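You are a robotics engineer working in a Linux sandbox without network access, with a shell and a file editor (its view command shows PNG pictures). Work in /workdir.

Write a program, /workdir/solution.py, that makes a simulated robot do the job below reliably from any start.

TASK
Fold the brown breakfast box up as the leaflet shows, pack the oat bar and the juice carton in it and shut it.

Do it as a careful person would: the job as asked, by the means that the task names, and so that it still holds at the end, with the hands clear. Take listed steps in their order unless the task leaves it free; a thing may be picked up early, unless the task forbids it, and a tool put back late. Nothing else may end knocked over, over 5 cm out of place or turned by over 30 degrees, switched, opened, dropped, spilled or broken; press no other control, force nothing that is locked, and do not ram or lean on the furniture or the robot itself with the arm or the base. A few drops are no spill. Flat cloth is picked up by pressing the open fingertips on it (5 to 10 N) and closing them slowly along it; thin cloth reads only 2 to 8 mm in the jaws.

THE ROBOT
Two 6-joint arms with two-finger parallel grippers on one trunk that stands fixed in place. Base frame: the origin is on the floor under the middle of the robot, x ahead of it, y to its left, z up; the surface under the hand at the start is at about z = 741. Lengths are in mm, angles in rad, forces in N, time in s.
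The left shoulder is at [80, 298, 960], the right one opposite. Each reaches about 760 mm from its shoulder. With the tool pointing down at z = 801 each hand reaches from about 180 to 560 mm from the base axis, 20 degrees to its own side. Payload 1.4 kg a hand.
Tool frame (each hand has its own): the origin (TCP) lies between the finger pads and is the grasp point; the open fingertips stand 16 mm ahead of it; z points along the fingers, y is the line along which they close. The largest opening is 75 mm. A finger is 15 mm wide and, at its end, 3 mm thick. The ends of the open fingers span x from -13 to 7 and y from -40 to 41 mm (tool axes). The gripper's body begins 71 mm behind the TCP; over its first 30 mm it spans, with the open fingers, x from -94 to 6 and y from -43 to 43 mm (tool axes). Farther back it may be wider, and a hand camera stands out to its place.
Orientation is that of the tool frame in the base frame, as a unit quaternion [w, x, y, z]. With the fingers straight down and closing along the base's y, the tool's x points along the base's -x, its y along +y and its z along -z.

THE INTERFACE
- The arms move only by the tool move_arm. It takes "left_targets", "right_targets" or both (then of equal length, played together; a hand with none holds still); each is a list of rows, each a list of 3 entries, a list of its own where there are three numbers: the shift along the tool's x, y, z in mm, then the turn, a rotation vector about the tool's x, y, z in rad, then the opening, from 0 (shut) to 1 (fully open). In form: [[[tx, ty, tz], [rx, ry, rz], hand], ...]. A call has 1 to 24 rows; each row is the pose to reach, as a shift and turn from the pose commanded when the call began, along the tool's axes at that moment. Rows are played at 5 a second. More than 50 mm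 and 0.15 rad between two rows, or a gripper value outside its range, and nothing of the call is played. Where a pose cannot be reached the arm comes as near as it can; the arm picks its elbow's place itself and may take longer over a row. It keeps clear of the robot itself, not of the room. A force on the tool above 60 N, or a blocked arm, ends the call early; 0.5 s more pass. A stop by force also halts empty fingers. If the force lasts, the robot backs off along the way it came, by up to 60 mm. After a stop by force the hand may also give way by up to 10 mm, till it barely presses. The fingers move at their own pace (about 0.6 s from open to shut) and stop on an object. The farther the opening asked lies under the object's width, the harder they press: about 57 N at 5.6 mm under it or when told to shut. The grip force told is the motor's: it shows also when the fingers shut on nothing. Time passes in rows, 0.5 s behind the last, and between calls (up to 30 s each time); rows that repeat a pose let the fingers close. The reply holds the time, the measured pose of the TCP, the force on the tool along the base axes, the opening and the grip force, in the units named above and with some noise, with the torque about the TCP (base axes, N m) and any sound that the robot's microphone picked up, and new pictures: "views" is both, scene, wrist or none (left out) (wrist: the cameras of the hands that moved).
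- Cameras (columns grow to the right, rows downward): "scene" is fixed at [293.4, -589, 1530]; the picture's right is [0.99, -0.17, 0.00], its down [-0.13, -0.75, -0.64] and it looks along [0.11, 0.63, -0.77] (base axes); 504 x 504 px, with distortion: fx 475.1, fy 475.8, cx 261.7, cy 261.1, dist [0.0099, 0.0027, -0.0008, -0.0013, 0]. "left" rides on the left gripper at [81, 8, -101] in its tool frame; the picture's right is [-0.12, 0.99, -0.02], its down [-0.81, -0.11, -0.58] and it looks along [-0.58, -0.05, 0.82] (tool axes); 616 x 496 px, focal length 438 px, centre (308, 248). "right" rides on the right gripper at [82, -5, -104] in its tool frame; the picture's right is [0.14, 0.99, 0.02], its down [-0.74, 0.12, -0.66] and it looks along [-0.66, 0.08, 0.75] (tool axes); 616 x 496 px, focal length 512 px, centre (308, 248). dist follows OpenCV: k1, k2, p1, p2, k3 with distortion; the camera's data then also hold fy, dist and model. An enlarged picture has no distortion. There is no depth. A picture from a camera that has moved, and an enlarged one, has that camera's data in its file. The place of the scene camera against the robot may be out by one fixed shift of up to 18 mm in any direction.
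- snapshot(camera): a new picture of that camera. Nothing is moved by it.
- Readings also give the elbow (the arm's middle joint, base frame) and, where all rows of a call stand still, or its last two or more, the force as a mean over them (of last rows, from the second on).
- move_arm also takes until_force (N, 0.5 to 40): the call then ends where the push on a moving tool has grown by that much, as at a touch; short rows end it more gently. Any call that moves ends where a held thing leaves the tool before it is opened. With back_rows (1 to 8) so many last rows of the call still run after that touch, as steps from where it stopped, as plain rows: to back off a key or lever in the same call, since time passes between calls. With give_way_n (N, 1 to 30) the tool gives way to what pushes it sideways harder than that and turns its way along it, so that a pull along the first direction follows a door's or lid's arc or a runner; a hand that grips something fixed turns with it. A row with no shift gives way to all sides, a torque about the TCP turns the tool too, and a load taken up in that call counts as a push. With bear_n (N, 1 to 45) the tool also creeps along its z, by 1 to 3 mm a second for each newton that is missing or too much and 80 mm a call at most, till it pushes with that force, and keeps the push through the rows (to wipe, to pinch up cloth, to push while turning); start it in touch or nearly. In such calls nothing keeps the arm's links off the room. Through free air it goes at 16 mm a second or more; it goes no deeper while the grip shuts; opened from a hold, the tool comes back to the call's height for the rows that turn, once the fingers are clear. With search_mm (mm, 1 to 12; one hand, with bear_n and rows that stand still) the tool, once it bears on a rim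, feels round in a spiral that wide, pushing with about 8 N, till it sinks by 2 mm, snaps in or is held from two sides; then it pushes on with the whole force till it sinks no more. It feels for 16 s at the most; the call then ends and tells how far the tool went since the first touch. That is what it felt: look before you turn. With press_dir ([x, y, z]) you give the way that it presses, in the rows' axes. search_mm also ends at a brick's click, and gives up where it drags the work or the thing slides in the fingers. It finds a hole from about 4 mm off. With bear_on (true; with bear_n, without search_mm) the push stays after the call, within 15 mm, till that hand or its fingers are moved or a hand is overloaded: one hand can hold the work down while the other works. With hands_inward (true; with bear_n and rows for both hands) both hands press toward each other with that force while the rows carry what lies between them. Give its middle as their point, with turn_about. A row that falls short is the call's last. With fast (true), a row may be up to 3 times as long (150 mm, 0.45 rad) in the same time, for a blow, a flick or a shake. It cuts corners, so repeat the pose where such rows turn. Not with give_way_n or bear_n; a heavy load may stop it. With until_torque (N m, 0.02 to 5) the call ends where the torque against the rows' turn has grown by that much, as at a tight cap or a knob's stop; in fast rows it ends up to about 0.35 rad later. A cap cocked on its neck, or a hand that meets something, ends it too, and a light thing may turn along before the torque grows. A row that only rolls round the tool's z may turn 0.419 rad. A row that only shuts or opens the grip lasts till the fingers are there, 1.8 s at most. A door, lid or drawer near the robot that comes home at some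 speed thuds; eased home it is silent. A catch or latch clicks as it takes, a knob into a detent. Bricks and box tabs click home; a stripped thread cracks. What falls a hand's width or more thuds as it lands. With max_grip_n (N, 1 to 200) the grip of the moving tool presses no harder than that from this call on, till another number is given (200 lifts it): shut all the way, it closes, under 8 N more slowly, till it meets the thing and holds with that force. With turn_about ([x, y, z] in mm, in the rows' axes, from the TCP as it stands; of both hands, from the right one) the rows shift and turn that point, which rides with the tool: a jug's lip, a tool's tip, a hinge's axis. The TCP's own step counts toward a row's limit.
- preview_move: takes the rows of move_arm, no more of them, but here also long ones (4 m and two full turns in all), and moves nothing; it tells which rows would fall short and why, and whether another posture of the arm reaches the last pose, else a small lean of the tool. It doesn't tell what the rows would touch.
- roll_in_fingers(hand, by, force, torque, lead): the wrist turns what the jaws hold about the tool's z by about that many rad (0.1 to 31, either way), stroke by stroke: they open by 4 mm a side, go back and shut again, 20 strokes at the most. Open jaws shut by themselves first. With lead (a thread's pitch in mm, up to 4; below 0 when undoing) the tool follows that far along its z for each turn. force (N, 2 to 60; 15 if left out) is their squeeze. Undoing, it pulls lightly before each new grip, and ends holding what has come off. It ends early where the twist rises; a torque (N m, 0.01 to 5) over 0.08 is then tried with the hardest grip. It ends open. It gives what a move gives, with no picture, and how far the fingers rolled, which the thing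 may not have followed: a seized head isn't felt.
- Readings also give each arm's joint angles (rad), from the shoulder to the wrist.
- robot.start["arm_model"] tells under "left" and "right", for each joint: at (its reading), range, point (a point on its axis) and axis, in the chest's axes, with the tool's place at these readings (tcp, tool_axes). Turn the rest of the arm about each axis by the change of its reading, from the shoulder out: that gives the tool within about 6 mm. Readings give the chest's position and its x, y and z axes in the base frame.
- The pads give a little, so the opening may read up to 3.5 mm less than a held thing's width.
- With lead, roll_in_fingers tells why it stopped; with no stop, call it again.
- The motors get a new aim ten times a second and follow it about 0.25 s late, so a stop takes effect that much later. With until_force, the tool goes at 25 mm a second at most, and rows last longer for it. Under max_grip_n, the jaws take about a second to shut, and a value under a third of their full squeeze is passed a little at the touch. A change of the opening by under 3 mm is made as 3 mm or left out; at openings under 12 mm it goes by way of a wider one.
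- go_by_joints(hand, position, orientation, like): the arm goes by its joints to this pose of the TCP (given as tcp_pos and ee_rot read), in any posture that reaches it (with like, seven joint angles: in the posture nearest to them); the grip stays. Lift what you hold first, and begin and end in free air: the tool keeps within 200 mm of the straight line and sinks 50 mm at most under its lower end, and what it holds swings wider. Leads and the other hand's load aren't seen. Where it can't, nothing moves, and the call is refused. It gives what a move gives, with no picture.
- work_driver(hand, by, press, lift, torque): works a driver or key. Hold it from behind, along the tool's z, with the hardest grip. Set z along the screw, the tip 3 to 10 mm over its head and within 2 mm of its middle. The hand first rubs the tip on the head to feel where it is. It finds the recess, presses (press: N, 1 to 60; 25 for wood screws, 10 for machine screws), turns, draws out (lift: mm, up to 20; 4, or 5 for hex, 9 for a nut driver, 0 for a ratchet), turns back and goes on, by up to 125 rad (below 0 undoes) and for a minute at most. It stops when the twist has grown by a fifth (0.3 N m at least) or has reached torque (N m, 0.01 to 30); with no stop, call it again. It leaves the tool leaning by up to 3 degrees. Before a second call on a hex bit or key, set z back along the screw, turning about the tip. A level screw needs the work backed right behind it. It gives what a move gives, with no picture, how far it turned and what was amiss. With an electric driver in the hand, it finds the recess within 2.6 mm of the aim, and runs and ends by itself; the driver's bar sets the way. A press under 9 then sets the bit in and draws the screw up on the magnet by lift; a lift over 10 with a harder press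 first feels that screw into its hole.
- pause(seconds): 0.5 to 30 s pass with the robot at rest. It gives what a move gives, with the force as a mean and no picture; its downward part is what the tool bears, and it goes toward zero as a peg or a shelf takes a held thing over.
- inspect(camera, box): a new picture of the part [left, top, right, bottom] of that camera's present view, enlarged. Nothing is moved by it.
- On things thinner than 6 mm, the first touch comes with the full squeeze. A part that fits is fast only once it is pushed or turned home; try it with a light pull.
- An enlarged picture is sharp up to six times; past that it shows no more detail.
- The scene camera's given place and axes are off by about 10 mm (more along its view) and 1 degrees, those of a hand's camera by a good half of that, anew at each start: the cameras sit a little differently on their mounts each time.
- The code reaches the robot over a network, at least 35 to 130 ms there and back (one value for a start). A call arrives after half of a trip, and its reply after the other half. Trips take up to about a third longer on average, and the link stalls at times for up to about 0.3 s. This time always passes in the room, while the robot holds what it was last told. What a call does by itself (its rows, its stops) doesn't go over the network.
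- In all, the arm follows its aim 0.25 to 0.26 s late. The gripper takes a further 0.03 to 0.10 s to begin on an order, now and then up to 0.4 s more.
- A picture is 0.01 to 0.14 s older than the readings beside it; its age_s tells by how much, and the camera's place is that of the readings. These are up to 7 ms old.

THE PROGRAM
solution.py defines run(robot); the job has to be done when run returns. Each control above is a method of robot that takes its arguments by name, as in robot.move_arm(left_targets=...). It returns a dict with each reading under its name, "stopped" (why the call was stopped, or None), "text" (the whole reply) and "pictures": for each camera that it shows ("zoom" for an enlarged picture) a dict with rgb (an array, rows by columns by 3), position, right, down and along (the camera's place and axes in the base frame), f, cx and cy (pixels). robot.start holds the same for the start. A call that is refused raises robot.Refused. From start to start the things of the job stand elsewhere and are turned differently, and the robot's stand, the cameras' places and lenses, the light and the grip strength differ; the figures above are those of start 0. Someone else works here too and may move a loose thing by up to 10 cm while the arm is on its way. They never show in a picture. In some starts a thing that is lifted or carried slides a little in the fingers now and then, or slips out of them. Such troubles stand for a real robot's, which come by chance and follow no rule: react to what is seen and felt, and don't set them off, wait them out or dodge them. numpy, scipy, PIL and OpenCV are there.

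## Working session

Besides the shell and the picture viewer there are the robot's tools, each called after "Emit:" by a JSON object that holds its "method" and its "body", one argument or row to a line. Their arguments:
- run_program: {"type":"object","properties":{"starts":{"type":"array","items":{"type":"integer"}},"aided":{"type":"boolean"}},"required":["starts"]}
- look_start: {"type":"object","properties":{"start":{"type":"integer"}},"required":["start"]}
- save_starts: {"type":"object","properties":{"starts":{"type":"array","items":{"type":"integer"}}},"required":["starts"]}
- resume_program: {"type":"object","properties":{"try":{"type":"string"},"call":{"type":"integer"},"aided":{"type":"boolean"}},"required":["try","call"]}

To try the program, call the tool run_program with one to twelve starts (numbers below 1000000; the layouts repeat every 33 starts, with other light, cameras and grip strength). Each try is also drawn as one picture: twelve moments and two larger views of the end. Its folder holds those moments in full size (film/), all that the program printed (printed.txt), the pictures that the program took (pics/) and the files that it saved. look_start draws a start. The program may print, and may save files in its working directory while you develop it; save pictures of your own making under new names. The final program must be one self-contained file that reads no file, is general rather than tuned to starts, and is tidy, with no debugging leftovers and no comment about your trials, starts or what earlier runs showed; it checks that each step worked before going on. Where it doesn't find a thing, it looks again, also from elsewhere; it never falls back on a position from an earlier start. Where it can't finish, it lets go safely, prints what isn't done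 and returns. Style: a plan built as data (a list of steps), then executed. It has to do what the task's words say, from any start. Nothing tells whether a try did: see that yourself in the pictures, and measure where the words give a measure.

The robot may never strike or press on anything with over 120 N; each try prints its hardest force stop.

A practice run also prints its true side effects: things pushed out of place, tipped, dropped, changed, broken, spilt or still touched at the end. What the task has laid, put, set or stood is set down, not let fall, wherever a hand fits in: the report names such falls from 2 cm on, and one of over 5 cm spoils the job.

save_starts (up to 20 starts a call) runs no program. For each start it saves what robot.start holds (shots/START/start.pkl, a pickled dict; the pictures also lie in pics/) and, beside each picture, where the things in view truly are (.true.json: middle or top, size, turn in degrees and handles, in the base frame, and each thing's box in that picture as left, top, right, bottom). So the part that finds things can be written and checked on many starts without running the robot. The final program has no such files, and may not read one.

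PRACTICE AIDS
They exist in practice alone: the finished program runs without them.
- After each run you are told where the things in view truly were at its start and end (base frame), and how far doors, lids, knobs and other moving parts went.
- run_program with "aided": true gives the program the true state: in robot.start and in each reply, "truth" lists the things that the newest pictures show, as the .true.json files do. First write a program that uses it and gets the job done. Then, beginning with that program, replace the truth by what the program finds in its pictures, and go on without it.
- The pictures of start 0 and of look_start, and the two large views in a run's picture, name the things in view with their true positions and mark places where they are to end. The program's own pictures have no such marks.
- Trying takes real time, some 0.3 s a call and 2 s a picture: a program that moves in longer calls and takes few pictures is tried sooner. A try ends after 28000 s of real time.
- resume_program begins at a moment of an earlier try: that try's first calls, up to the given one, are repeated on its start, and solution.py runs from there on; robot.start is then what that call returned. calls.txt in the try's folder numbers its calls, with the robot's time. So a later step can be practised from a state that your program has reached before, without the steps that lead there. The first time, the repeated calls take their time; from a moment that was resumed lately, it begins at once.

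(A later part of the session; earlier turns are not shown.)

```bash
cd /workdir && cat src/j_pack.py src/k_lid.py src/z_plan.py w/dev.py
```

```text
# ----------------------------------------------------------------------------------- packing

def pack(job, name, y, roll):
    """Lays a thing lengthwise in the box, at its own hand's end, while the other hand holds the box.

    The thing goes in rolled toward the front by `roll`, which keeps the hand off the open lid.
    """
    item = job.items[name]
    side = side_of(job, item)
    arm = job.arms[side]
    hold_side_wall(job, -side, 450, 90 * side, -90 - 25 * side)
    find_item(job, item)
    flip = 180 * (cos(heading(item.pose) - job.bearing(side, item.pose[:3, 3])) < 0)
    grip = grip_pose(item, flip, 20)
    if not take(job, item, grip):
        raise Trouble(f"the {name} was not taken")

    def at(x, y, z, roll=0):
        pose = shift(side * x, y, z + item.size[1] / 2 * abs(sin(roll))) @ rx(roll) @ rz(90 - 90 * side - flip)
        return At(pose @ grip, force=item.weight * Z)

    x = 91 - item.size[0] / 2
    job.go(side, At(shift(z=15) @ inv(job.box.pose) @ arm.goal, force=item.weight * Z), speed=50)
    job.go(side, at(270, 50, 20), at(250, -15, 30), at(190, -15, 90, roll), at(x, 0, 90, roll), speed=100)
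    job.go(side, at(x, 0, 70, roll), at(x, y, 20, roll), speed=50)
    job.rig.settle(arm)
    job.go(side, at(x, y, THICK, roll).pose, speed=30)
    job.go(side, At(opening=arm.width + 9), dwell=3)
    job.go(side, shift(z=20) @ arm.goal @ shift(z=-70), frame=BASE, speed=60, max_grip_n=200)
    item.pose = job.box.pose @ shift(side * x, y, THICK)
    job.look(side, (0, 0, 20))


def push_back(job, name):
    """Pushes a packed thing to the back wall, to make room before it."""
    item = job.items[name]
    side = side_of(job, item)
    x = (inv(job.box.pose) @ item.pose)[0, 3]

    def at(y, z):
        return shift(x, y, z) @ rx(np.interp(y, (-20, 25), (0, 12))) @ mirrored(side, aim(0, 0, 20))

    job.reach(side, at(-20, 90), 0)
    job.go(side, at(-20, 10), speed=80)
    job.rig.settle(job.arms[side])
    job.go(side, At(at(60 - item.size[1], 10), force=.7 * Y), speed=50, dwell=3)
    job.go(side, at(-5, 12), at(-20, 90), speed=80)
    job.look(side, (0, 0, 20))


# ----------------------------------------------------------------------------------- the lid

def fold_flap(job):
    """Pinches the tuck flap on the upright lid and bends it forward."""
    def grip(flap, out=0):
        upright = shift(30, 66.5, 240) @ aim(0, 0, 50) @ shift(z=-out)
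        return swung("flap", angles["back wall"], angles["lid"], flap) @ inv(swung("flap", 90)) @ upright

    angles = job.box.angles
    hold_side_wall(job, -1, 450, 110, -115)
    job.look(1, (60, 66, 170), {"lid": 3, "flap": 4}, ways=[(0, 0, 45)])
    job.reach(1, grip(angles["flap"], 70), 50)
    job.go(1, grip(angles["flap"]))
    job.pinch(1)
    job.go(1, *map(grip, np.linspace(angles["flap"], 92, 7)), speed=80)
    job.rig.call("pause", seconds=3)
    job.go(1, *map(grip, (75, 60, 45)), speed=80)
    job.let_go(1)
    angles["flap"] = 42
    job.look(1, (60, 50, 170), {"lid": 3, "flap": 10}, ways=[(0, 0, 45)])
    if angles["flap"] < 25:
        raise Trouble("the flap is not folded")


def fold_wings(job):
    """Both hands fold the wings and lower the lid till they are between the side walls; one then presses it on."""
    def grip(side, lid, wing, out=0):
        fold = swung(wings[side], angles["back wall"], lid, wing)
        return fold @ mirrored(side, edge_grip(146, 214, 47, -43)) @ shift(z=-out)

    def both(lid, wing, push=(0, 0)):
        """Takes the lid and both wings from where they are to these angles."""
        stages = {side: np.linspace((angles["lid"], angles[name], push[0]), (lid, wing, push[1]), 5)
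                  for side, name in wings.items()}
        job.together({side: [At(grip(side, *stage[:2]), force=-stage[2] * Z) for stage in stages[side]]
                      for side in NAMES}, speed=70)
        angles.update({"lid": lid, **dict.fromkeys(wings.values(), wing)})

    def leaving(side):
        return [At(), At(opening=14), At(), At(), grip(side, 38, 88, 35), shift(45 * side, 0, 20) @ grip(side, 33, 75, 35)]

    def on_flap(lid, push=0, off=0):
        point = apply(swung("flap", angles["back wall"], lid, angles["flap"]), (35, 281, -2 - off))
        return At(shift(*point) @ aim(-60, -30, 35), 0, -push * Z)

    angles, wings = job.box.angles, {side: f"{name} wing" for side, name in NAMES.items()}
    views = [view for side in NAMES for view in job.views_of(side, (70 * side, 66, 110), [(0, 0, 30)])]
    job.refit(views, dict.fromkeys(("lid", "flap", *wings.values()), 3))
    for side, name in wings.items():
        job.reach(side, grip(side, angles["lid"], angles[name], 70), 40)
    job.together({side: [grip(side, angles["lid"], angles[name])] for side, name in wings.items()})
    job.pinch(*NAMES)
    both(angles["lid"], 50)
    job.box.pose = job.stand_at(465, 0, -90)
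    both(angles["lid"], 96)
    both(34, 96, (2, 4.5))
    both(42, 91, (4.5, 4.5))
    job.check_pinch(*NAMES)
    angles.update({"lid": 38, **dict.fromkeys(wings.values(), 88)})
    job.together({1: leaving(1), -1: [At(force=-7 * Z)]}, speed=80)
    job.reach(1, on_flap(38, off=35).pose, 0)
    angs(job, 1, ("lid", "flap", "rw", "lw"))
    job.go(1, on_flap(38), speed=50)
    job.together({-1: leaving(-1), 1: [on_flap(42, 6.5)]}, speed=80)
    angs(job, 1, ("lid", "flap", "rw", "lw"))
    job.go(1, *[on_flap(angle, 6.5) for angle in (47, 52, 57)], speed=40)
    job.rig.call("pause", seconds=8)
    angs(job, 1, ("lid", "flap", "rw", "lw"))
    job.go(1, on_flap(52, 2), on_flap(45), on_flap(40, off=30), speed=40)
    angles["lid"] = 46
    look_at_lid(job, dict.fromkeys(wings.values(), 6))
    if angles["lid"] < 33:
        raise Trouble("the wings are not between the side walls")


def look_at_lid(job, creases=()):
    views = [view for side in NAMES for view in job.views_of(side, (0, -10, 70), [(50, 50, 35)])]
    return job.refit(views, {"lid": 10, "flap": 15, **dict(creases)})


def tuck_flap(job):
    """One finger bends the flap under the half-shut lid; the other then takes the lid down with it.

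    The left hand backs the box meanwhile.
    """
    def on_flap(lid, flap, push=0):
        point = apply(swung("flap", angles["back wall"], lid, flap), (0, 301, 0))
        opening = np.interp(flap, (90, 120), (FULL, 56))
        return one_finger(point, rx(8) @ aim(0, 0, 25), -Y, opening, push * unit((0, 66.5, 70) - point))

    def on_lid(lid, tilt, opening, push, down):
        point = apply(swung("lid", angles["back wall"], lid), (0, 220, 0))
        return one_finger(point, rx(tilt) @ aim(0, 0, 25), Y, opening, push * Y - down * Z)

    def behind(y, out=0):
        return shift(10, y, 50) @ aim(190, 185, 52) @ shift(z=-out)

    def press(at):
        job.together({1: [at], -1: [At(force=-at.force * Y)]}, speed=50, dwell=1)
        for arm in job.arms.values():
            arm.insist()
        angs(job, 1, ("lid", "flap"))

    angles = job.box.angles
    lid, flap = angles["lid"], angles["flap"]
    job.reach(-1, behind(105, 60), 0)
    job.go(-1, behind(100), behind(82), speed=50)
    job.reach(1, shift(0, -10, 35) @ on_flap(lid, flap).pose, FULL)
    for angle, bend in zip(np.linspace(lid, 46, 7), np.linspace(flap, 118, 7)):
        press(on_flap(angle, bend, min((bend - flap) / 10, 5)))
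    for stage in ((49, 8, 45, 4, 4), (56, 15, 44, 2, 5.5), (63, 22, 44, 1, 6), (70, 27, 44, 1, 6.5), (71, 27, 44, 1, 6.5)):
        press(on_lid(*stage))
    peek(job, 1)
    for stage in ((72, 21, 52, 0, 6.5), (75, 10, 66, 0, 6.5), (83, 5, FULL, 0, 8), (90, 5, FULL, 0, 10)):
        press(on_lid(*stage))
    for arm in job.arms.values():
        arm.trim = np.zeros(6)
    job.together({1: [At(), shift(z=60) @ on_lid(90, 5, FULL, 0, 0).pose], -1: [behind(100), behind(105, 60)]}, speed=80)
    angles.update({"lid": 88, "flap": 92})
    look_at_lid(job)


def press_lid(job):
    def on_lid(lid, push=0, off=0):
        point = apply(swung("lid", angles["back wall"], lid), (0, 250, -2.5 - off))
        return At(shift(*point) @ rx(15) @ aim(-90), 60, -push * Z)

    angles = job.box.angles
    job.rest(-1)
    job.reach(1, on_lid(angles["lid"], off=30).pose, 60)
    job.go(1, *map(on_lid, np.linspace(angles["lid"], 91, 4), (0, 2, 3, 4)), on_lid(91, 12), speed=35)
    job.rig.call("pause", seconds=10)
    peek(job, 1)
    job.go(1, on_lid(91), on_lid(91, off=60))
    angles.update({"lid": 90, "flap": 90})
    look_at_lid(job)


def set_box_down(job):
    hold_side_wall(job, -1, 410, 0, -90)
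    job.let_go(-1, 30, 90)


def look_at_lid(job, creases=()):
    views = [view for side in NAMES for view in job.views_of(side, (0, -10, 70), [(50, 50, 35)])]
    return job.refit(views, {"lid": 10, "flap": 15, **dict(creases)})


def tuck_flap(job):
    """One finger bends the flap under the half-shut lid; the other then takes the lid down with it.

    The left hand backs the box meanwhile.
    """
    def on_flap(lid, flap, push=0):
        point = apply(swung("flap", angles["back wall"], lid, flap), (0, 301, 0))
        opening = np.interp(flap, (90, 120), (FULL, 56))
        return one_finger(point, rx(8) @ aim(0, 0, 25), -Y, opening, push * unit((0, 66.5, 70) - point))

    def on_lid(lid, tilt, opening, push, down):
        point = apply(swung("lid", angles["back wall"], lid), (0, 220, 0))
        return one_finger(point, rx(tilt) @ aim(0, 0, 25), Y, opening, push * Y - down * Z)

    def behind(y, out=0):
        return shift(10, y, 50) @ aim(190, 185, 52) @ shift(z=-out)

    def press(at):
        job.together({1: [at], -1: [At(force=-at.force * Y)]}, speed=50, dwell=1)
        for arm in job.arms.values():
            arm.insist()
        angs(job, 1, ("lid", "flap"))

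    angles = job.box.angles
    lid, flap = angles["lid"], angles["flap"]
    job.reach(-1, behind(105, 60), 0)
    job.go(-1, behind(100), behind(82), speed=50)
    job.reach(1, shift(0, -10, 35) @ on_flap(lid, flap).pose, FULL)
    for angle, bend in zip(np.linspace(lid, 46, 7), np.linspace(flap, 118, 7)):
        press(on_flap(angle, bend, min((bend - flap) / 10, 5)))
    for stage in ((49, 8, 45, 4, 4), (56, 15, 44, 2, 5.5), (63, 22, 44, 1, 6), (70, 27, 44, 1, 6.5), (71, 27, 44, 1, 6.5)):
        press(on_lid(*stage))
    peek(job, 1)
    for stage in ((72, 21, 52, 0, 6.5), (75, 10, 66, 0, 6.5), (83, 5, FULL, 0, 8), (90, 5, FULL, 0, 10)):
        press(on_lid(*stage))
    for arm in job.arms.values():
        arm.trim = np.zeros(6)
    job.together({1: [At(), shift(z=60) @ on_lid(90, 5, FULL, 0, 0).pose], -1: [behind(100), behind(105, 60)]}, speed=80)
    angles.update({"lid": 88, "flap": 92})
    look_at_lid(job)


def press_lid(job):
    def on_lid(lid, push=0, off=0):
        point = apply(swung("lid", angles["back wall"], lid), (0, 250, -2.5 - off))
        return At(shift(*point) @ rx(15) @ aim(-90), 60, -push * Z)

    angles = job.box.angles
    job.rest(-1)
    job.reach(1, on_lid(angles["lid"], off=30).pose, 60)
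    job.go(1, *map(on_lid, np.linspace(angles["lid"], 91, 4), (0, 2, 3, 4)), on_lid(91, 12), speed=35)
    job.rig.call("pause", seconds=10)
    peek(job, 1)
    job.go(1, on_lid(91), on_lid(91, off=60))
    angles.update({"lid": 90, "flap": 90})
    look_at_lid(job)


def set_box_down(job):
    hold_side_wall(job, -1, 410, 0, -90)
    job.let_go(-1, 30, 90)


def lid_finger(job, lid, push=0, off=0):
    """A waypoint for the right hand's shut fingers on the half-shut lid."""
    point = apply(swung("lid", job.box.angles["back wall"], lid), (55, 248, -2.5 - off))
    return At(shift(*point) @ aim(-60, -40, 35), 0, -push * Z)


# ---------------------------------------------------------------------------------- the plan

# `creases` names those that may stand at any angle when the step has gone wrong.
Step = namedtuple("Step", "title action arguments creases", defaults=((), ()))

PLAN = [
    Step("find the things and calibrate", learn_the_place),
    Step("put the oat bar aside", put_aside, ["oat bar"]),
    Step("put the juice carton aside", put_aside, ["juice carton"]),
    Step("square the blank", square_blank),
    Step("lay the oat bar ready", put_aside, ["oat bar"]),
    Step("lay the juice carton ready", put_aside, ["juice carton"]),
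    Step("raise the back wall", raise_back_wall, [], ["back wall", "right back ear"]),
    Step("raise the front wall", raise_front_wall, [], ["front wall", "right front ear"]),
    Step("crease the front wall", crease_front_wall, [], ["front wall"]),
    Step("fold the right back ear in", fold_ear, [1, 1], ["right back ear"]),
    Step("fold the right front ear in", fold_ear, [1, -1], ["right front ear"]),
    Step("roll the right side wall over its ears", roll_side_wall, [1], ["right outer wall", "right inner wall"]),
    Step("take the box by its right wall", hold_side_wall, [1, 425, 0, -90]),
    Step("fold the left back ear in", fold_ear, [-1, 1], ["left back ear"]),
    Step("fold the left front ear in", fold_ear, [-1, -1], ["left front ear"]),
    Step("roll the left side wall over its ears", roll_side_wall, [-1], ["left outer wall", "left inner wall"]),
    Step("pack the oat bar", pack, ["oat bar", 22, 14]),
    Step("push the oat bar to the back", push_back, ["oat bar"]),
    Step("pack the juice carton", pack, ["juice carton", -17, -4]),
    Step("fold the tuck flap", fold_flap, [], ["flap"]),
    Step("set the box down", set_box_down),
    Step("fold the wings into the box", fold_wings, [], ["lid", "right wing", "left wing"]),
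    Step("tuck the flap in", tuck_flap, [], ["lid", "flap"]),
    Step("press the lid shut", press_lid, [], ["lid"]),
]
TRIES = 3


def carry_out(job, step):
    for attempt in range(1, TRIES + 1):
        try:
            if attempt > 1:
                job.recover(step.creases)
            return step.action(job, *step.arguments)
        except Trouble as trouble:
            print(f"Could not {step.title} (attempt {attempt}): {trouble}.")
    raise Trouble(f"could not {step.title}")


def run(robot):
    job = Job(robot)
    for number, step in enumerate(PLAN):
        try:
            carry_out(job, step)
        except Trouble:
            print("Not done: " + "; ".join(rest.title for rest in PLAN[number:]) + ".")
            job.free_hands()
            break
    else:
        print("The box is folded, packed and shut.")
    for side in NAMES:
        with suppress(Trouble):
            job.rest(side)
# development harness: state persistence, truth comparison, montage
exec(open('/workdir/w/hd.py').read());import os,traceback
short=lambda n:''.join(w[0] for w in n.split()) if n not in('flap','lid') else n
class Dev:n=0;truth={};ims=[];fits=[];W=None;log=None;verbose=0;job=None;fresh=set()
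def say(*a,loud=0):
    if Dev.log is None:Dev.log=open('log.txt','w')
    print(*a,file=Dev.log,flush=True)
    if loud or Dev.verbose:print(*a)
_call=Rig.call
def call(s,control,**kw):
    r=_call(s,control,**kw);Dev.n+=1
    t=[l for l in r['text'].split('\n') if l and not l.startswith(('left_','right_','chest','time_s','taken')) and 'joints allow' not in l and 'cy of its own' not in l]
    if t or r['stopped']:say('   !!',Dev.n,str(t)[:150].replace('; the commanded pose is now the measured one',''))
    if r.get('truth'):
        if control!='snapshot' or Dev.moved:Dev.truth={}
        Dev.truth.update({t['name'].replace('brown breakfast box','').strip().replace('tuck flap','flap').replace('lid wing','wing'):t for t in r['truth']})
    Dev.moved=control!='snapshot'
    return r
Rig.call=call;Dev.moved=1
def true_box():
    T=Dev.truth
    if '' not in T:return None
    t=T[''];Q=[(complex(*p),complex(*T[n]['pivot'][:2])) for n,p in(('front wall',(0,-66.5)),('back wall',(0,66.5)),('left outer wall',(-108.3,0)),('right outer wall',(108.3,0))) if n in T]+[(0,complex(*t['centre'][:2]))]
    a,c=np.array(Q).T;z=((c-c.mean())*np.conj(a-a.mean())).sum()+3300*np.exp(1j*np.radians(t['yaw']));z/=abs(z);o=c.mean()-z*a.mean()
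    return shift(o.real,o.imag,t['centre'][2]-1.5)@rz(np.degrees(np.angle(z)))
def addim(im,label=''):
    im=im[::-1,::-1].copy();cv2.putText(im,f'{Dev.n} {label}',(4,34),0,1.2,(255,255,0),3);Dev.ims.append(im);cv2.imwrite(f'o{Dev.n:03}_{len(Dev.ims):03}.jpg',im[...,::-1])
def flush():
    cv2.imwrite('/workdir/w/m.png',np.zeros((8,8),'uint8'))
    if Dev.ims:
        n=len(Dev.ims)
        for f in('m.png','/workdir/w/m.png'):montage(Dev.ims,2 if n<5 else 3 if n<10 else 4 if n<21 else 5 if n<31 else 6,1100 if n<21 else 1300,f)
def report(box,was=None):
    o='';B=true_box()
    if was is not None:D=inv(was.pose)@box.pose;o+=f'moved {D[:3,3]} {heading(D):.1f} '
    if B is not None and Dev.W is not None:D=inv(Dev.W@B)@box.pose;o+=f"ERR {D[:3,3]} {heading(D):.1f}"+(f" t{Dev.truth['']['tilt']}" if Dev.truth['']['tilt'] else '')
    for n in CREASES:
        t=Dev.truth.get(n,{}).get('now');e=box.angles[n]
        if (t is not None and abs(t-e)>3.5) or (was is not None and abs(e-Dev.last.get(n,0))>4):o+=f" {short(n)}={e:.0f}"+('' if t is None else f'({t:.0f})');Dev.last[n]=e
    return o
Dev.last={}
_adopt=Job.adopt
def adopt(s,fit,*a,**k):
    say(f'   # {Dev.n} {fit.support():.2f}/{fit.agrees.sum()}',report(fit.box,s.box))
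    for v in fit.views:addim(overlay(v,fit.box))
    if Dev.keep:
        V=[copy.deepcopy(v) for v in fit.views]
        for v in V:v.raw=v.raw.astype('float16')
        dump((Dev.n,V,s.box,fit.box,Dev.truth,Dev.W,Dev.args),f'fit{Dev.n:03}.pkl')
    return _adopt(s,fit,*a,**k)
_refit=Job.refit
def refit(s,views,creases=None,loose=ON_TABLE):Dev.args=(creases,loose);return _refit(s,views,creases,loose)
Job.refit=refit;Dev.args=None
Job.adopt=adopt;Dev.keep=0
def peek(job,side,box=True):
    v=job.view(side);say(f'   o {Dev.n}',report(job.box));addim(overlay(v,job.box if box else None))
def angs(job,side,names=None):
    job.rig.call('snapshot',camera=NAMES[side]);n=NAMES[side][0]
    say('    ',*[f"{short(k)}={t['now']}" for k,t in sorted(Dev.truth.items()) if 'now' in t and short(k) in (names or ('bw','fw',n+'ow',n+'wt',n+'iw'))])
def scene(job,p=(0,0,60),half=100):
    c=job.rig.call('snapshot',camera='scene')['pictures']['scene'];d=apply(job.box.pose,p)-c['position'];z=d@c['along']
    u,v=np.clip(np.array([d@c['right'],d@c['down']])/z*c['f']+(c['cx'],c['cy']),half,504-half)
    im=job.rig.call('inspect',camera='scene',box=[int(u-half),int(v-half),int(u+half),int(v+half)])['pictures']['zoom']['rgb'];addim(cv2.resize(im[49:-49],(616,496))[::-1,::-1]);say(f'   s {Dev.n}',report(job.box))
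_measure=Item.measure
def measure(s,views,level,*a,**k):
    e=_measure(s,views,level,*a,**k);t=Dev.truth.get(s.name);o=''
    if t and Dev.W is not None and s.pose is not None:o=f"ERR {(s.block().pose[:3,3]-apply(Dev.W,t['centre']))} {wrap(heading(s.pose)-heading(Dev.W)-t['yaw']-90*(s.name[0]=='j'),180):.0f} true size {t['size']}"
    say(f'   i {Dev.n} {s.name} {e:.1f}',*([] if s.pose is None else [s.pose[:2,3],round(heading(s.pose)),s.size]),o)
    for v in views[-1:]:
        im=overlay(v,None)
        if s.pose is not None:cv2.polylines(im,[cv2.convexHull(v.project(apply(s.pose,s.CORNERS*s.size))[0].astype('int32'))],1,(255,0,255),2)
        if Dev.items:addim(im)
    return e
Item.measure=measure;Dev.items=1
_tog=Job.together
def together(s,paths,frame=None,**kw):
    _tog(s,paths,frame,**kw);F=inv(s.box.pose if frame is None else frame);o=[]
    for k in paths:
        a=s.arms[k];g,J=a.statics(a.q);fr=a.friction*(FRICTION+LOAD_FRICTION*abs(g));f=np.linalg.lstsq((J[:3]/STIFFNESS/fr).T,(a.command-a.q+a.sag*g/STIFFNESS)/fr-a.motion,rcond=None)[0]
        o.append(f"{a.name[0]} {(F@a.goal)[:3,3].round().astype(int)} e{(F@a.tip()-F@a.goal)[:3,3]} f{F[:3,:3]@f} w{a.width}"+(f" rot{np.degrees(rotvec(F@a.tip()@inv(F@a.goal)))}\n     q{a.q} lack{(a.lack()*1e3).round()} lead{((a.command-a.q)*1e3).round()} m{a.motion}\n" if Dev.joints else ''))
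    if Dev.moves:say(Dev.n,' | '.join(o))
Job.together=together;Dev.moves=1;Dev.joints=0
class Pk(pickle.Pickler):
    def persistent_id(s,o):
        if isinstance(o,type) and globals().get(o.__name__) is o and o.__name__ in('Job','Rig','Arm','Camera','View','Box','Item','Block','At'):return o.__name__
        if o is Dev.robot:return 'robot'
        if callable(o) and getattr(o,'__name__','')=='<lambda>':return 'lambda'
class Un(pickle.Unpickler):
    def persistent_load(s,k):return Dev.robot if k=='robot' else None if k=='lambda' else globals()[k]
Dev.robot=object()
def dump(o,f):Pk(open(f,'wb')).dump(o)
def undump(f):return Un(open(f,'rb')).load()
def mark(job,name):
    dump((job,Dev.W,Dev.n,Dev.last),f'state_{Dev.n}.pkl');say(f'== {Dev.n}: {name}')
def restore(run,n):
    job,Dev.W,Dev.n,Dev.last=undump(glob.glob(f'/workdir/runs/{run}*/state_{n}.pkl')[0])
    class R:start=pickle.load(open('/workdir/shots/6/start.pkl','rb'))
    new=Job(R)
    for a,b in [(job,new),(job.rig,new.rig)]+[(job.arms[s],new.arms[s]) for s in NAMES]+[(job.items[k],new.items[k]) for k in job.items]:a.__dict__={**b.__dict__,**a.__dict__}
    for k,i in breakfast().items():
        for a in('colour','grip','weight'):setattr(job.items[k],a,getattr(i,a))
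    return job
def logged(f):
    def g(job,*a):
        try:return f(job,*a)
        except Trouble as e:say('RETRY',Dev.n,e,[f'{f.name}:{f.lineno}' for f in traceback.extract_tb(e.__traceback__) if '/src/' in f.filename][:3]);dump((job,Dev.W,Dev.n,Dev.last),f'state_{Dev.n}.pkl');raise
    return g
def develop(robot,first=0,last=99,resume=None,after=None,**opt):
    Dev.robot=robot
    for k,v in opt.items():setattr(Dev,k,v)
    job=restore(*resume) if resume else Job(robot);Dev.job=job;t=time.time()
    if 'before' in opt:opt['before'](job)
    try:
        for i,step in list(enumerate(PLAN))[first:last]:
            mark(job,f'{i} {step.title}');carry_out(job,step._replace(action=logged(step.action)))
            if i==0:
                T=[k for k in robot.start.get('truth',[]) if k['name'].startswith('brown')];Dev.truth={t['name'][20:]:t for t in T};B=true_box()
                if B is None:job.face(1,job.box.pose[:3,3]);job.view(1);B=true_box();job.rest(1)
                if B is not None:Dev.W=job.box.pose@inv(B)
                say('box',job.box.pose[:3,3],round(heading(job.box.pose)),'far',round(job.far))
                for a in job.arms.values():say(a.errors,a.friction,a.sag*100)
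        mark(job,'end')
        if after:after(job);mark(job,'end2')
        say(f'done {time.time()-t:.0f}s',loud=1)
    except Trouble as e:say('TROUBLE',Dev.n,e,[f'{f.name}:{f.lineno}' for f in traceback.extract_tb(e.__traceback__) if '/src/' in f.filename][:3],loud=1)
    except Exception:say(traceback.format_exc()[-900:],loud=1)
    dump((job,Dev.W,Dev.n,Dev.last),'state_last.pkl');flush()

def stepwise(lo,hi,see):
    "split the moves of calls lo..hi (counted unsplit) into single waypoints, calling see(job) after each"
    def f(job):
        go=Job.go;c=[0]
        def split(s,side,*path,**kw):
            c[0]+=1
            if not lo<=c[0]<=hi:return go(s,side,*path,**kw)
            for p in path:go(s,side,p,**kw);see(s)
        Job.go=split
    return f
```

```bash
cd /workdir && cat src/d_see.py src/e_items.py
```

```text
# ------------------------------------------------------------------------------------ seeing

CARD_WARMTH = .42  # log(red / blue) of the card against the grey table
# Cross-sections of a finger and of the gripper's body: z, least x, thickness.
FINGER_SECTIONS = [(17, -6, 3.5), (-1, -10, 7), (-21, -23, 14), (-51, -66, 26), (-71, -94, 28)]


def camera_pose(picture):
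    pose = shift(*picture["position"])
    pose[:3, :3] = Rotation.from_matrix(np.transpose([picture[k] for k in ("right", "down", "along")])).as_matrix()
    return pose


def sample(image, pixels):
    pixels = pixels.astype("f")
    return cv2.remap(image, pixels[..., 0], pixels[..., 1], cv2.INTER_LINEAR, borderValue=np.nan)


class Camera:
    """A hand's camera: its place on the tool, and the colour that it gives to grey things."""

    def __init__(self, arm, picture):
        self.arm, self.white = arm, np.ones(3, "f")
        self.on_tool = inv(arm.tool(arm.q)) @ camera_pose(picture)

    def pose(self, view):
        arm = self.arm
        return arm.base @ arm.tool(arm.true_joints(view.q, view.motion, view.wrench)) @ self.on_tool @ arm.mount

    def tip_to_see(self, point, orientation, distance):
        """The fingertips' pose that shows a point just above the fingers."""
        camera = orientation @ inv(TIP) @ self.on_tool
        return shift(*(point - apply(camera, unit(np.array([0, -.2, 1])) * distance))) @ orientation

    def learn_white(self, views):
        """Takes the table's colour for grey, or the fingers' where the table is burnt out."""
        table = np.vstack([view.raw[::4, ::4][~view.hidden[::4, ::4]] for view in views])
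        warmth = np.log(table[:, 0] / table[:, 2])
        table = table[abs(warmth - np.percentile(warmth, 20)) < .08]
        if np.mean(table.max(1) > 250) > .8:
            table = np.vstack([view.raw[view.hidden][::16] for view in views])
        self.white = np.median(table[table.max(1) <= 250], 0)


class View:
    """One picture of a hand's camera, with the pixels marked that the robot itself hides."""

    def __init__(self, camera, picture, other):
        arm = camera.arm
        q = arm.inverse(camera_pose(picture) @ inv(camera.on_tool))
        self.camera, self.q = camera, arm.q if q is None else q
        self.command, self.motion, self.wrench = arm.command, arm.motion, arm.wrench
        self.pose = camera.pose(self)
        self.focal, self.centre = picture["f"], np.array([picture["cx"], picture["cy"]]) - .5
        self.raw = cv2.GaussianBlur(picture["rgb"].astype("f"), (0, 0), .7) + 1
        hidden = np.zeros(self.raw.shape[:2], "uint8")
        tool = self.pose @ inv(camera.on_tool @ arm.mount)
        hulls = [list(itertools.product((-94, 12), (-60, 60), (-68, -85)))]
        for jaw, pair in itertools.product((1, -1), zip(FINGER_SECTIONS, FINGER_SECTIONS[1:])):
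            hulls.append([(x, jaw * (arm.width / 2 + y), z) for z, back, thick in pair
                          for x in (back, 7) for y in (-1, thick)])
        for hull in hulls:
            pixels = self.project(apply(tool, hull))[0].clip(-5000, 5000)
            cv2.fillConvexPoly(hidden, cv2.convexHull(pixels.astype("int32")), 1)
        for pixel, depth, radius in zip(*self.project(other.balls(other.q, other.width)), BALLS[:, 4]):
            if depth > radius and abs(pixel).max() < 2000:
                cv2.circle(hidden, pixel.astype(int), int(1.15 * radius * self.focal / depth), 1, -1)
        self.hidden = cv2.dilate(hidden, np.ones((13, 13))) > 0

    def moved(self, change):
        view = copy.copy(self)
        view.pose = self.pose @ change
        return view

    def project(self, points):
        local = (points - self.pose[:3, 3]) @ self.pose[:3, :3]
        return local[..., :2] / np.maximum(local[..., 2:], 1) * self.focal + self.centre, local[..., 2]

    def rays(self, pixels):
        return np.c_[(pixels - self.centre) / self.focal, np.ones(len(pixels))] @ self.pose[:3, :3].T

    def on_level(self, pixels, height):
        rays = self.rays(pixels)
        return self.pose[:3, 3] + rays * ((height - self.pose[2, 3]) / np.minimum(rays[:, 2:], -.01))

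    def card(self):
        """For each pixel 1 where it shows card, 0 where it doesn't, and NaN where it is hidden."""
        red, green, blue = cv2.split(self.raw / self.camera.white)
        warmth = np.log(red / blue)
        card = (warmth / CARD_WARMTH - .5) * 1.6 + .5
        burnt = (self.raw[..., 0] > 251) * np.minimum((253 - self.raw[..., 2]) / 16, warmth / .07)
        card = np.maximum(card, burnt).clip(0, 1) * (red > .95 * green).astype("f")
        card[self.hidden | (self.raw.max(-1) < 14)] = np.nan
        return card

    def darkness(self):
        """How much darker each pixel is than the ground around it, as on slots and cut edges."""
        grey = cv2.GaussianBlur(self.raw[..., 1], (0, 0), .8)
        dark = 1 - grey / cv2.morphologyEx(grey, cv2.MORPH_CLOSE, np.ones((17, 17)))
        dark[self.hidden] = np.nan
        return dark


def blank_map():
    """The shape of the flat blank, at two cells a millimetre."""
    cells = np.zeros((1400, 1400), "uint8")
    for panel in PANELS.values():
        cv2.fillPoly(cells, [np.round((panel.outline + 350) * 32).astype("int32")], 1, shift=4)
    return cells > 0


def on_blank(points):
    cells = np.round((points + 350) * 2).astype(int)
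    return BLANK[cells[:, 1], cells[:, 0]]


def rim_samples(step=3.5):
    """Points along all panels' edges: the panel's number, the point, and the outward direction."""
    rows = []
    for number, panel in enumerate(PANELS.values()):
        for start, end in zip(panel.outline, np.roll(panel.outline, -1, 0)):
            count, (x, y) = int(norm(end - start) / step), unit(end - start)
            rows += [(number, *(start + (end - start) * (k + .5) / count), 0, y, -x, 0) for k in range(count)]
    rows = np.array(rows)
    return rows[:, 0].astype(int), rows[:, 1:4], rows[:, 4:]


BLANK = blank_map()
RIM_PANEL, RIM_POINT, RIM_OUTWARD = rim_samples()
FLUTED = (abs(RIM_OUTWARD[:, 1]) > .8) & ~on_blank(RIM_POINT + 1.2 * RIM_OUTWARD)  # cut edges with dark flutes
SLOT_POINT = np.array([(x, y * s, THICK - .5) for x in (-101.5, 101.5) for s in (-1, 1) for y in range(25, 47, 3)])
MOVES_WITH = np.array([[hangs_on(name, other) for other in CREASES] for name in PANELS])


def ray_lengths(panels, origin, rays):
    """How far each ray runs till it meets each of the panels; infinite where it misses."""
    lengths = np.full((len(rays), len(panels)), np.inf)
    for column, (name, pose) in enumerate(panels.items()):
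        start, way = (origin - pose[:3, 3]) @ pose[:3, :3], rays @ pose[:3, :3] + 1e-12
        outline = PANELS[name].outline
        low, high = (np.r_[outline.min(0), 0] - start) / way, (np.r_[outline.max(0), THICK] - start) / way
        near, far = np.minimum(low, high).T, np.maximum(low, high).T
        enter, leave = np.maximum(np.maximum(*near[:2]), near[2]), np.minimum(np.minimum(*far[:2]), far[2])
        through = np.flatnonzero((enter < leave) & (enter > 0))
        hit = through[on_blank(start + way[through] * (enter + leave)[through, None] / 2)]
        lengths[hit, column] = enter[hit]
    return lengths


def find_flat(views, guess, reach, turns):
    """Lays the blank's shape over the views seen from above. Gives its best pose near a guess."""
    cell, half = 5, 350
    axis = np.arange(-half - reach, half + reach + 1, cell)
    ground = apply(guess, np.dstack([*np.meshgrid(axis, axis), np.full((len(axis),) * 2, THICK)]))
    votes = np.array([sample(view.card(), view.project(ground)[0]) - .5 for view in views])
    votes = np.nansum(votes, 0) / np.maximum(np.isfinite(votes).sum(0), 1)
    shape = cv2.resize(BLANK.astype("f"), (141, 141), interpolation=cv2.INTER_AREA)
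    found = []
    for angle in turns:
        turned = cv2.warpAffine(shape, cv2.getRotationMatrix2D((70, 70), -float(angle), 1), (141, 141))
        _, score, _, place = cv2.minMaxLoc(cv2.matchTemplate(votes.astype("f"), turned, cv2.TM_CCORR))
        found.append((2 * score / shape.sum(), angle, place))
    score, angle, place = max(found)
    return guess @ shift(*(np.array(place) * cell - reach)) @ rz(angle), score


class Fit:
    """Fits the folding box to the card's outline, its fluted edges and the floor's slots in some views.

    `loose` holds how far the box's pose may be off (x, y, z in mm, then turns in degrees), and
    `creases` the same for those creases that may have moved.
    """

    OFFSETS = np.arange(-44., 45)
    VIEW_ERRORS = (.6, .6, .6, .2, .2, .2, .4)  # a camera's shift and turn, and the outline's bias

    def __init__(self, box, views, loose, creases=None, idle=1.):
        self.start, self.views = box, views
        self.cues = [(view.card(), view.darkness()) for view in views]
        spread = np.r_[loose, [(creases or {}).get(name, idle) for name in CREASES], self.VIEW_ERRORS * len(views)]
        self.change, self.covariance = np.zeros(len(spread)), np.zeros((len(spread),) * 2)
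        for share in (1, .7, .45, .3, .18, .1, .05, .02, 0, 0):
            self.step(spread, self.covariance + np.diag(share * spread) ** 2)
        self.box = self.moved_box()

    def moved_box(self):
        angles = {name: self.start.angles[name] + change for name, change in zip(CREASES, self.change[6:])}
        return Box(self.start.pose @ shift(*self.change[:3]) @ turn(np.radians(self.change[3:6])), angles)

    def step(self, spread, doubt):
        box = self.moved_box()
        found = [self.match(box, number, doubt) for number in range(len(self.views))]
        slopes, misses, scales, self.panel = (np.concatenate(column) for column in zip(*found))
        self.agrees = abs(misses) < 2.5 * np.minimum(scales, 1.5)
        seen = np.isfinite(misses)
        slopes, misses, scales, update = slopes[seen], misses[seen], scales[seen], np.zeros(len(spread))
        for tighten in (1.5, .8, .5):
            left = (misses - slopes @ update) / np.maximum(scales * tighten, .7)
            weighted = slopes.T / (1 + left ** 2) / (2.5 * scales) ** 2
            self.covariance = inv(weighted @ slopes + np.diag(spread ** -2))
            update = self.covariance @ (weighted @ misses - self.change / spread ** 2)
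        self.change += update

    @staticmethod
    def landmarks(panels, eye):
        """Points on the box's edges and slots: their places, directions and panels, and which are for the outline."""
        poses = np.array(list(panels.values()))[RIM_PANEL]
        points = np.einsum("nij,nj->ni", poses[:, :3, :3], RIM_POINT) + poses[:, :3, 3]
        outward, up = np.einsum("nij,nj->ni", poses[:, :3, :3], RIM_OUTWARD), poses[:, :3, 2]
        above, outside = ((unit(eye - points) * axis).sum(1, keepdims=True) for axis in (up, outward))
        along, fluted = np.cross(up, outward) * np.sign(above), FLUTED & (outside[:, 0] > .4)
        panel = np.r_[RIM_PANEL, RIM_PANEL[fluted], np.zeros(len(SLOT_POINT), int)]
        return (np.vstack([points + THICK * up * (above * outside < 0), (points + THICK / 2 * up)[fluted],
                           apply(panels["floor"], SLOT_POINT)]),
                np.vstack([along, along[fluted], 0 * SLOT_POINT + panels["floor"][:3, 1]]),
                panel, np.arange(len(panel)) < len(RIM_PANEL))

    def match(self, box, number, doubt):
        """Seeks each landmark across its own direction in one view."""
        view, panels = self.views[number], box.panels()
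        own = slice(22 + 7 * number, 29 + 7 * number)
        error = self.change[own]
        view = view.moved(shift(*error[:3]) @ turn(np.radians(error[3:6])))
        eye = view.pose[:3, 3]
        points, along, panel, rim = self.landmarks(panels, eye)
        pixels, depth = view.project(points)
        along = view.project(points + along)[0] - pixels
        across = unit(along) @ [[0, 1], [-1, 0]]
        shown = np.flatnonzero((depth > 40) & (abs(pixels - view.centre) < view.centre - 4).all(1))
        beside = ray_lengths(panels, eye, view.rays((pixels + 2 * across * rim[:, None])[shown])).min(1)
        beyond = ray_lengths(panels, eye, view.rays((pixels + 7 * across)[shown])).min(1)
        shown = shown[np.where(rim[shown], np.isinf(np.minimum(beside, beyond)), beside > depth[shown] - 4)]
        points, pixels, depth, along, across, panel, rim = (
            values[shown] for values in (points, pixels, depth, along, across, panel, rim))
        if not len(shown):
            return np.zeros((0, len(doubt))), depth, depth, panel

        pull = np.c_[across * view.focal, -(across * (pixels - view.centre)).sum(1)] / depth[:, None]
        pull = pull @ view.pose[:3, :3].T
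        slopes = np.zeros((len(points), len(doubt)))
        slopes[:, :6] = self.pose_slopes(box.pose, points, pull)
        slopes[:, own] = np.c_[-self.pose_slopes(view.pose, points, pull), rim]
        for column, name in enumerate(CREASES):
            point, axis = crease(name)
            twist = np.cross(points - apply(panels[name], point), pull) @ panels[name][:3, :3] @ axis
            slopes[:, 6 + column] = np.radians(twist) * MOVES_WITH[panel, column]
        scales = np.sqrt((slopes @ doubt * slopes).sum(1) + .5 + (.25 * view.focal / depth) ** 2)

        lines = pixels[:, None] + across[:, None] * (self.OFFSETS + (error[6] - .4) * rim[:, None])[..., None]
        card, dark = self.cues[number]
        card, dark = sample(card, lines), np.max([sample(dark, lines + k * along[:, None]) for k in (-2.4, 0, 2.4)], 0)
        width = len(self.OFFSETS) - 6
        edge = sum(card[:, 3 - k:][:, :width] - card[:, 3 + k:][:, :width] for k in (1, 2, 3)) / 3
        line = sum(dark[:, k:][:, :width] * weight for k, weight in enumerate((1, 2, 3, 4, 3, 2, 1))) / 9
        answer, offsets = np.where(rim[:, None], edge, line), self.OFFSETS[3:-3]
        clear = np.isfinite(answer[:, width // 2])
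        answer = np.nan_to_num(answer, nan=9)
        before, here, after = answer[:, :-2], answer[:, 1:-1], answer[:, 2:]
        reach = abs(offsets[1:-1]) / (2.5 * scales[:, None] + 2)
        merit = ((here >= before) & (here > after) & (here > .4) & (here < 9) & (reach < 1)) * (here - .3 * reach)
        rows, best = np.arange(len(points)), merit.argmax(1)
        before, here, after = before[rows, best], here[rows, best], after[rows, best]
        misses = offsets[1 + best] + (after - before) / np.maximum(4 * here - 2 * before - 2 * after, 1e-3)
        misses[merit[rows, best] <= 0] = np.nan
        keep = clear | np.isfinite(misses)
        return slopes[keep], misses[keep], scales[keep], panel[keep]

    @staticmethod
    def pose_slopes(pose, points, pull):
        return np.c_[pull @ pose[:3, :3], np.radians(np.cross(points - pose[:3, 3], pull) @ pose[:3, :3])]

    def support(self, name="floor"):
        """The share of the landmarks in sight, on a panel and on all that hang on it, that were found."""
        chosen = np.array([hangs_on(panel, name) for panel in PANELS])[self.panel]
        return self.agrees[chosen].sum() / max(chosen.sum(), 8)

    def doubt(self, name):
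        return np.sqrt(np.diag(self.covariance)[6 + CREASES.index(name)])


class Calibration:
    """Finds the arms' errors and the flat blank's place from many views of the blank."""

    SPREAD = np.r_[[6] * 3, 12, 4, 4, [10] * 3, 4, 4, 9, [15] * 3, [45] * 3, .7, 1.2, 3, 1, 2]

    def __init__(self, cameras, guess):
        self.cameras, self.guess, self.place = cameras, guess, guess
        self.sightings, self.values = [], np.zeros(50)

    def add(self, view):
        """Fits the blank in a view and, if it fits, solves anew."""
        view.pose = view.camera.pose(view)
        rough, _ = find_flat([view], self.place, 50, np.arange(-10, 11, 2))
        fit = max((Fit(Box(pose), [view], (10, 10, 15, 4, 4, 3), idle=.01) for pose in (self.place, rough)),
                  key=lambda fit: fit.agrees.sum())
        if fit.support() > .6 and fit.agrees.sum() > 50:
            weight = np.linalg.cholesky(inv(fit.covariance[:6, :6])).T
            self.sightings.append((view, inv(view.pose) @ fit.box.pose, weight))
            self.solve()
        return fit

    def misfits(self, values):
        self.place = self.guess @ shift(*values[:3]) @ rz(values[3])
        for camera, errors in zip(self.cameras, values[4:].reshape(2, -1)):
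            camera.arm.set_errors(errors)
        rows = []
        for view, seen, weight in self.sightings:
            error = inv(self.place) @ view.camera.pose(view) @ seen
            rows.append(weight @ np.r_[error[:3, 3], np.degrees(rotvec(error))])
        return np.array(rows)

    def solve(self):
        spread = np.r_[100, 100, 30, 20, self.SPREAD, self.SPREAD]
        rows = self.misfits(self.values)
        slopes = np.stack([(self.misfits(self.values + .1 * step) - rows) * 10 for step in np.eye(50)], -1)
        weights = np.ones(len(rows))
        for _ in range(6):
            weighted = slopes * weights[:, None, None]
            update = -np.linalg.solve(np.einsum("nki,nkj->ij", weighted, slopes) + np.diag(spread ** -2.),
                                      np.einsum("nki,nk->i", weighted, rows) + self.values / spread ** 2)
            weights = 1 / (1 + (norm(rows + slopes @ update, axis=1) / 4) ** 4)
        self.values = self.values + update
        self.misfits(self.values)

    def agreeing(self, camera):
        """How many of a camera's sightings the solution explains."""
        if not self.sightings:
            return 0
        misfits = norm(self.misfits(self.values), axis=1)
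        return sum(view.camera is camera and misfit < 5 for (view, _, _), misfit in zip(self.sightings, misfits))


def search(box, views):
    """Slides and turns the box on the table, coarse to fine, till it best covers the card in the views."""
    pixels = np.mgrid[4:616:10, 4:496:10].reshape(2, -1).T
    probes = []
    for view in views:
        vote = view.card()[pixels[:, 1], pixels[:, 0]] - .5
        on_table = (abs(view.on_level(pixels, box.pose[2, 3])[:, :2] - (440, 0)) < (220, 460)).all(1)
        vote = np.where(on_table | (vote < 0), vote, vote / 3)
        probes.append((view.pose[:3, 3], view.rays(pixels[np.isfinite(vote)]), vote[np.isfinite(vote)]))

    def moved(change):
        return Box(box.pose @ shift(*25 * change[:2]) @ rz(6 * change[2]), box.angles)

    def cover(change):
        panels = moved(change).panels()
        score = sum(vote[np.isfinite(ray_lengths(panels, eye, rays)).any(1)].sum() for eye, rays, vote in probes)
        return score - .2 * change @ change

    best = np.zeros(3)
    for (scale, count), axis in itertools.product(((1, 3), (1, 2), (.5, 2), (.5, 1), (.25, 1)), np.eye(3)):
        best = max((best + step * scale * axis for step in range(-count, count + 1)), key=cover)
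    return moved(best)


class Item:
    """A thing to pack. Its pose is on the table under its middle, with x along its length."""

    CORNERS = np.array(list(itertools.product((-.5, .5), (-.5, .5), (0, 1))))
    WAYS = np.c_[cos(np.arange(0, 360, 10)), sin(np.arange(0, 360, 10))]

    def __init__(self, name, size, weight, grip, colour):
        self.name, self.weight, self.grip, self.colour = name, weight, grip, colour
        self.usual = self.size = np.array(size, float)
        self.pose = None

    def block(self):
        return Block(self.pose @ shift(z=self.size[2] / 2), self.size / 2)

    def mask(self, view):
        tones = np.log(view.raw / view.camera.white)
        return (self.colour(*cv2.split(tones)) & ~view.hidden & (view.raw.max(-1) > 25)).astype("uint8")

    def spot(self, view, level):
        """The likeliest patch of this thing's colour on the table: its merit, place and outline."""
        mask, balanced = self.mask(view), view.raw / view.camera.white
        grey = (np.ptp(np.log(balanced), axis=-1) < .17) & (balanced[..., 1] > .4)
        count, labels = cv2.connectedComponents(cv2.dilate(mask, np.ones((45, 45))))
        found = []
        for label in np.flatnonzero(np.bincount(labels[mask > 0], minlength=count) > 150):
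            hull = cv2.convexHull(np.argwhere((labels == label) & (mask > 0))[:, ::-1].astype("int32"))[:, 0]
            ground = view.on_level(hull, level + self.size[2] / 2)
            place, sides, _ = cv2.minAreaRect(ground[:, :2].astype("f"))
            ring = cv2.polylines(np.zeros_like(mask), [hull], True, 1, 30)
            ring = (cv2.fillConvexPoly(ring, hull, 0) > 0) & ~view.hidden
            fill = max(sides) / self.usual[0]
            if 130 < place[0] < 740 and abs(place[1]) < 660 and .3 < fill < 1.9 and grey[ring].mean() > .3:
                found.append((grey[ring].mean() * min(fill, 1), np.array([*place, level]), hull))
        return max(found, key=lambda entry: entry[0], default=None)

    def measure(self, views, level):
        """Fits a brick to the outlines in some views. Gives how well it fits, in mm."""
        spots = [(view, *spot[1:]) for view in views if (spot := self.spot(view, level))]
        if not spots:
            return np.inf
        sights = []
        for view, place, hull in spots:
            edge = cv2.dilate(np.pad(view.hidden[1:-1, 1:-1], 1, constant_values=1).astype("uint8"), np.ones((13, 13)))
            outermost = hull[(hull @ self.WAYS.T).argmax(0)]
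            sights.append((view, (outermost * self.WAYS).sum(1), edge[outermost[:, 1], outermost[:, 0]] > 0,
                           view.project(place)[1] / view.focal))

        def brick(values, shape):
            return shift(*values[:2], level) @ rz(values[2]), shape * (1 + values[[3, 3, 4]] / 100)

        def misfit(values, shape):
            pose, size = brick(values, shape)
            rows = [values[3:] / 2 + (values[3:] / 8) ** 5]
            for view, extent, cut, scale in sights:
                over = ((view.project(apply(pose, self.CORNERS * size))[0] @ self.WAYS.T).max(0) - extent) * scale - .5
                rows.append(np.where(over < 0, over, ~cut * over / (1 + abs(over)) ** .7))
            return np.concatenate(rows)

        fits = [(least_squares(misfit, [*spots[0][1][:2], angle, 0, 0], args=(shape,), max_nfev=30), shape)
                for shape in (self.usual, self.usual[[0, 2, 1]]) for angle in (0, 45, 90, 135)]
        best, shape = min(fits, key=lambda entry: entry[0].cost)
        self.pose, self.size = brick(best.x, shape)
        whole = sum(np.mean(~cut) for _, _, cut, _ in sights)
        return np.sqrt(np.mean(best.fun ** 2)) if whole > .85 else 9.

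    def seen_at(self, pose, view, slack):
        """Whether a view shows this thing's colour at a pose, and next to none just beside it."""
        def count(margin):
            corners = view.project(apply(pose, self.CORNERS * (self.size + (2 * margin, 2 * margin, 2))))[0]
            hull = cv2.convexHull(corners.clip(-5000, 5000).astype("int32"))
            area = cv2.fillConvexPoly(np.zeros_like(mask), hull, 1) & ~view.hidden
            return (mask & area).sum(), area.sum()

        mask = self.mask(view)
        (within, area), (near, _), (around, _) = count(0), count(slack), count(slack + 20)
        return within > .08 * area + 50 and near > .96 * around


def breakfast():
    return {"oat bar": Item("oat bar", (111, 38, 18), .4, 6, lambda r, g, b: (g - r > .17) & (g - b > .08)),
            "juice carton": Item("juice carton", (82.5, 48, 31), 1.3, 10,
                                 lambda r, g, b: (r - b > .7) & (r - g > .3) & (r > -1))}
```

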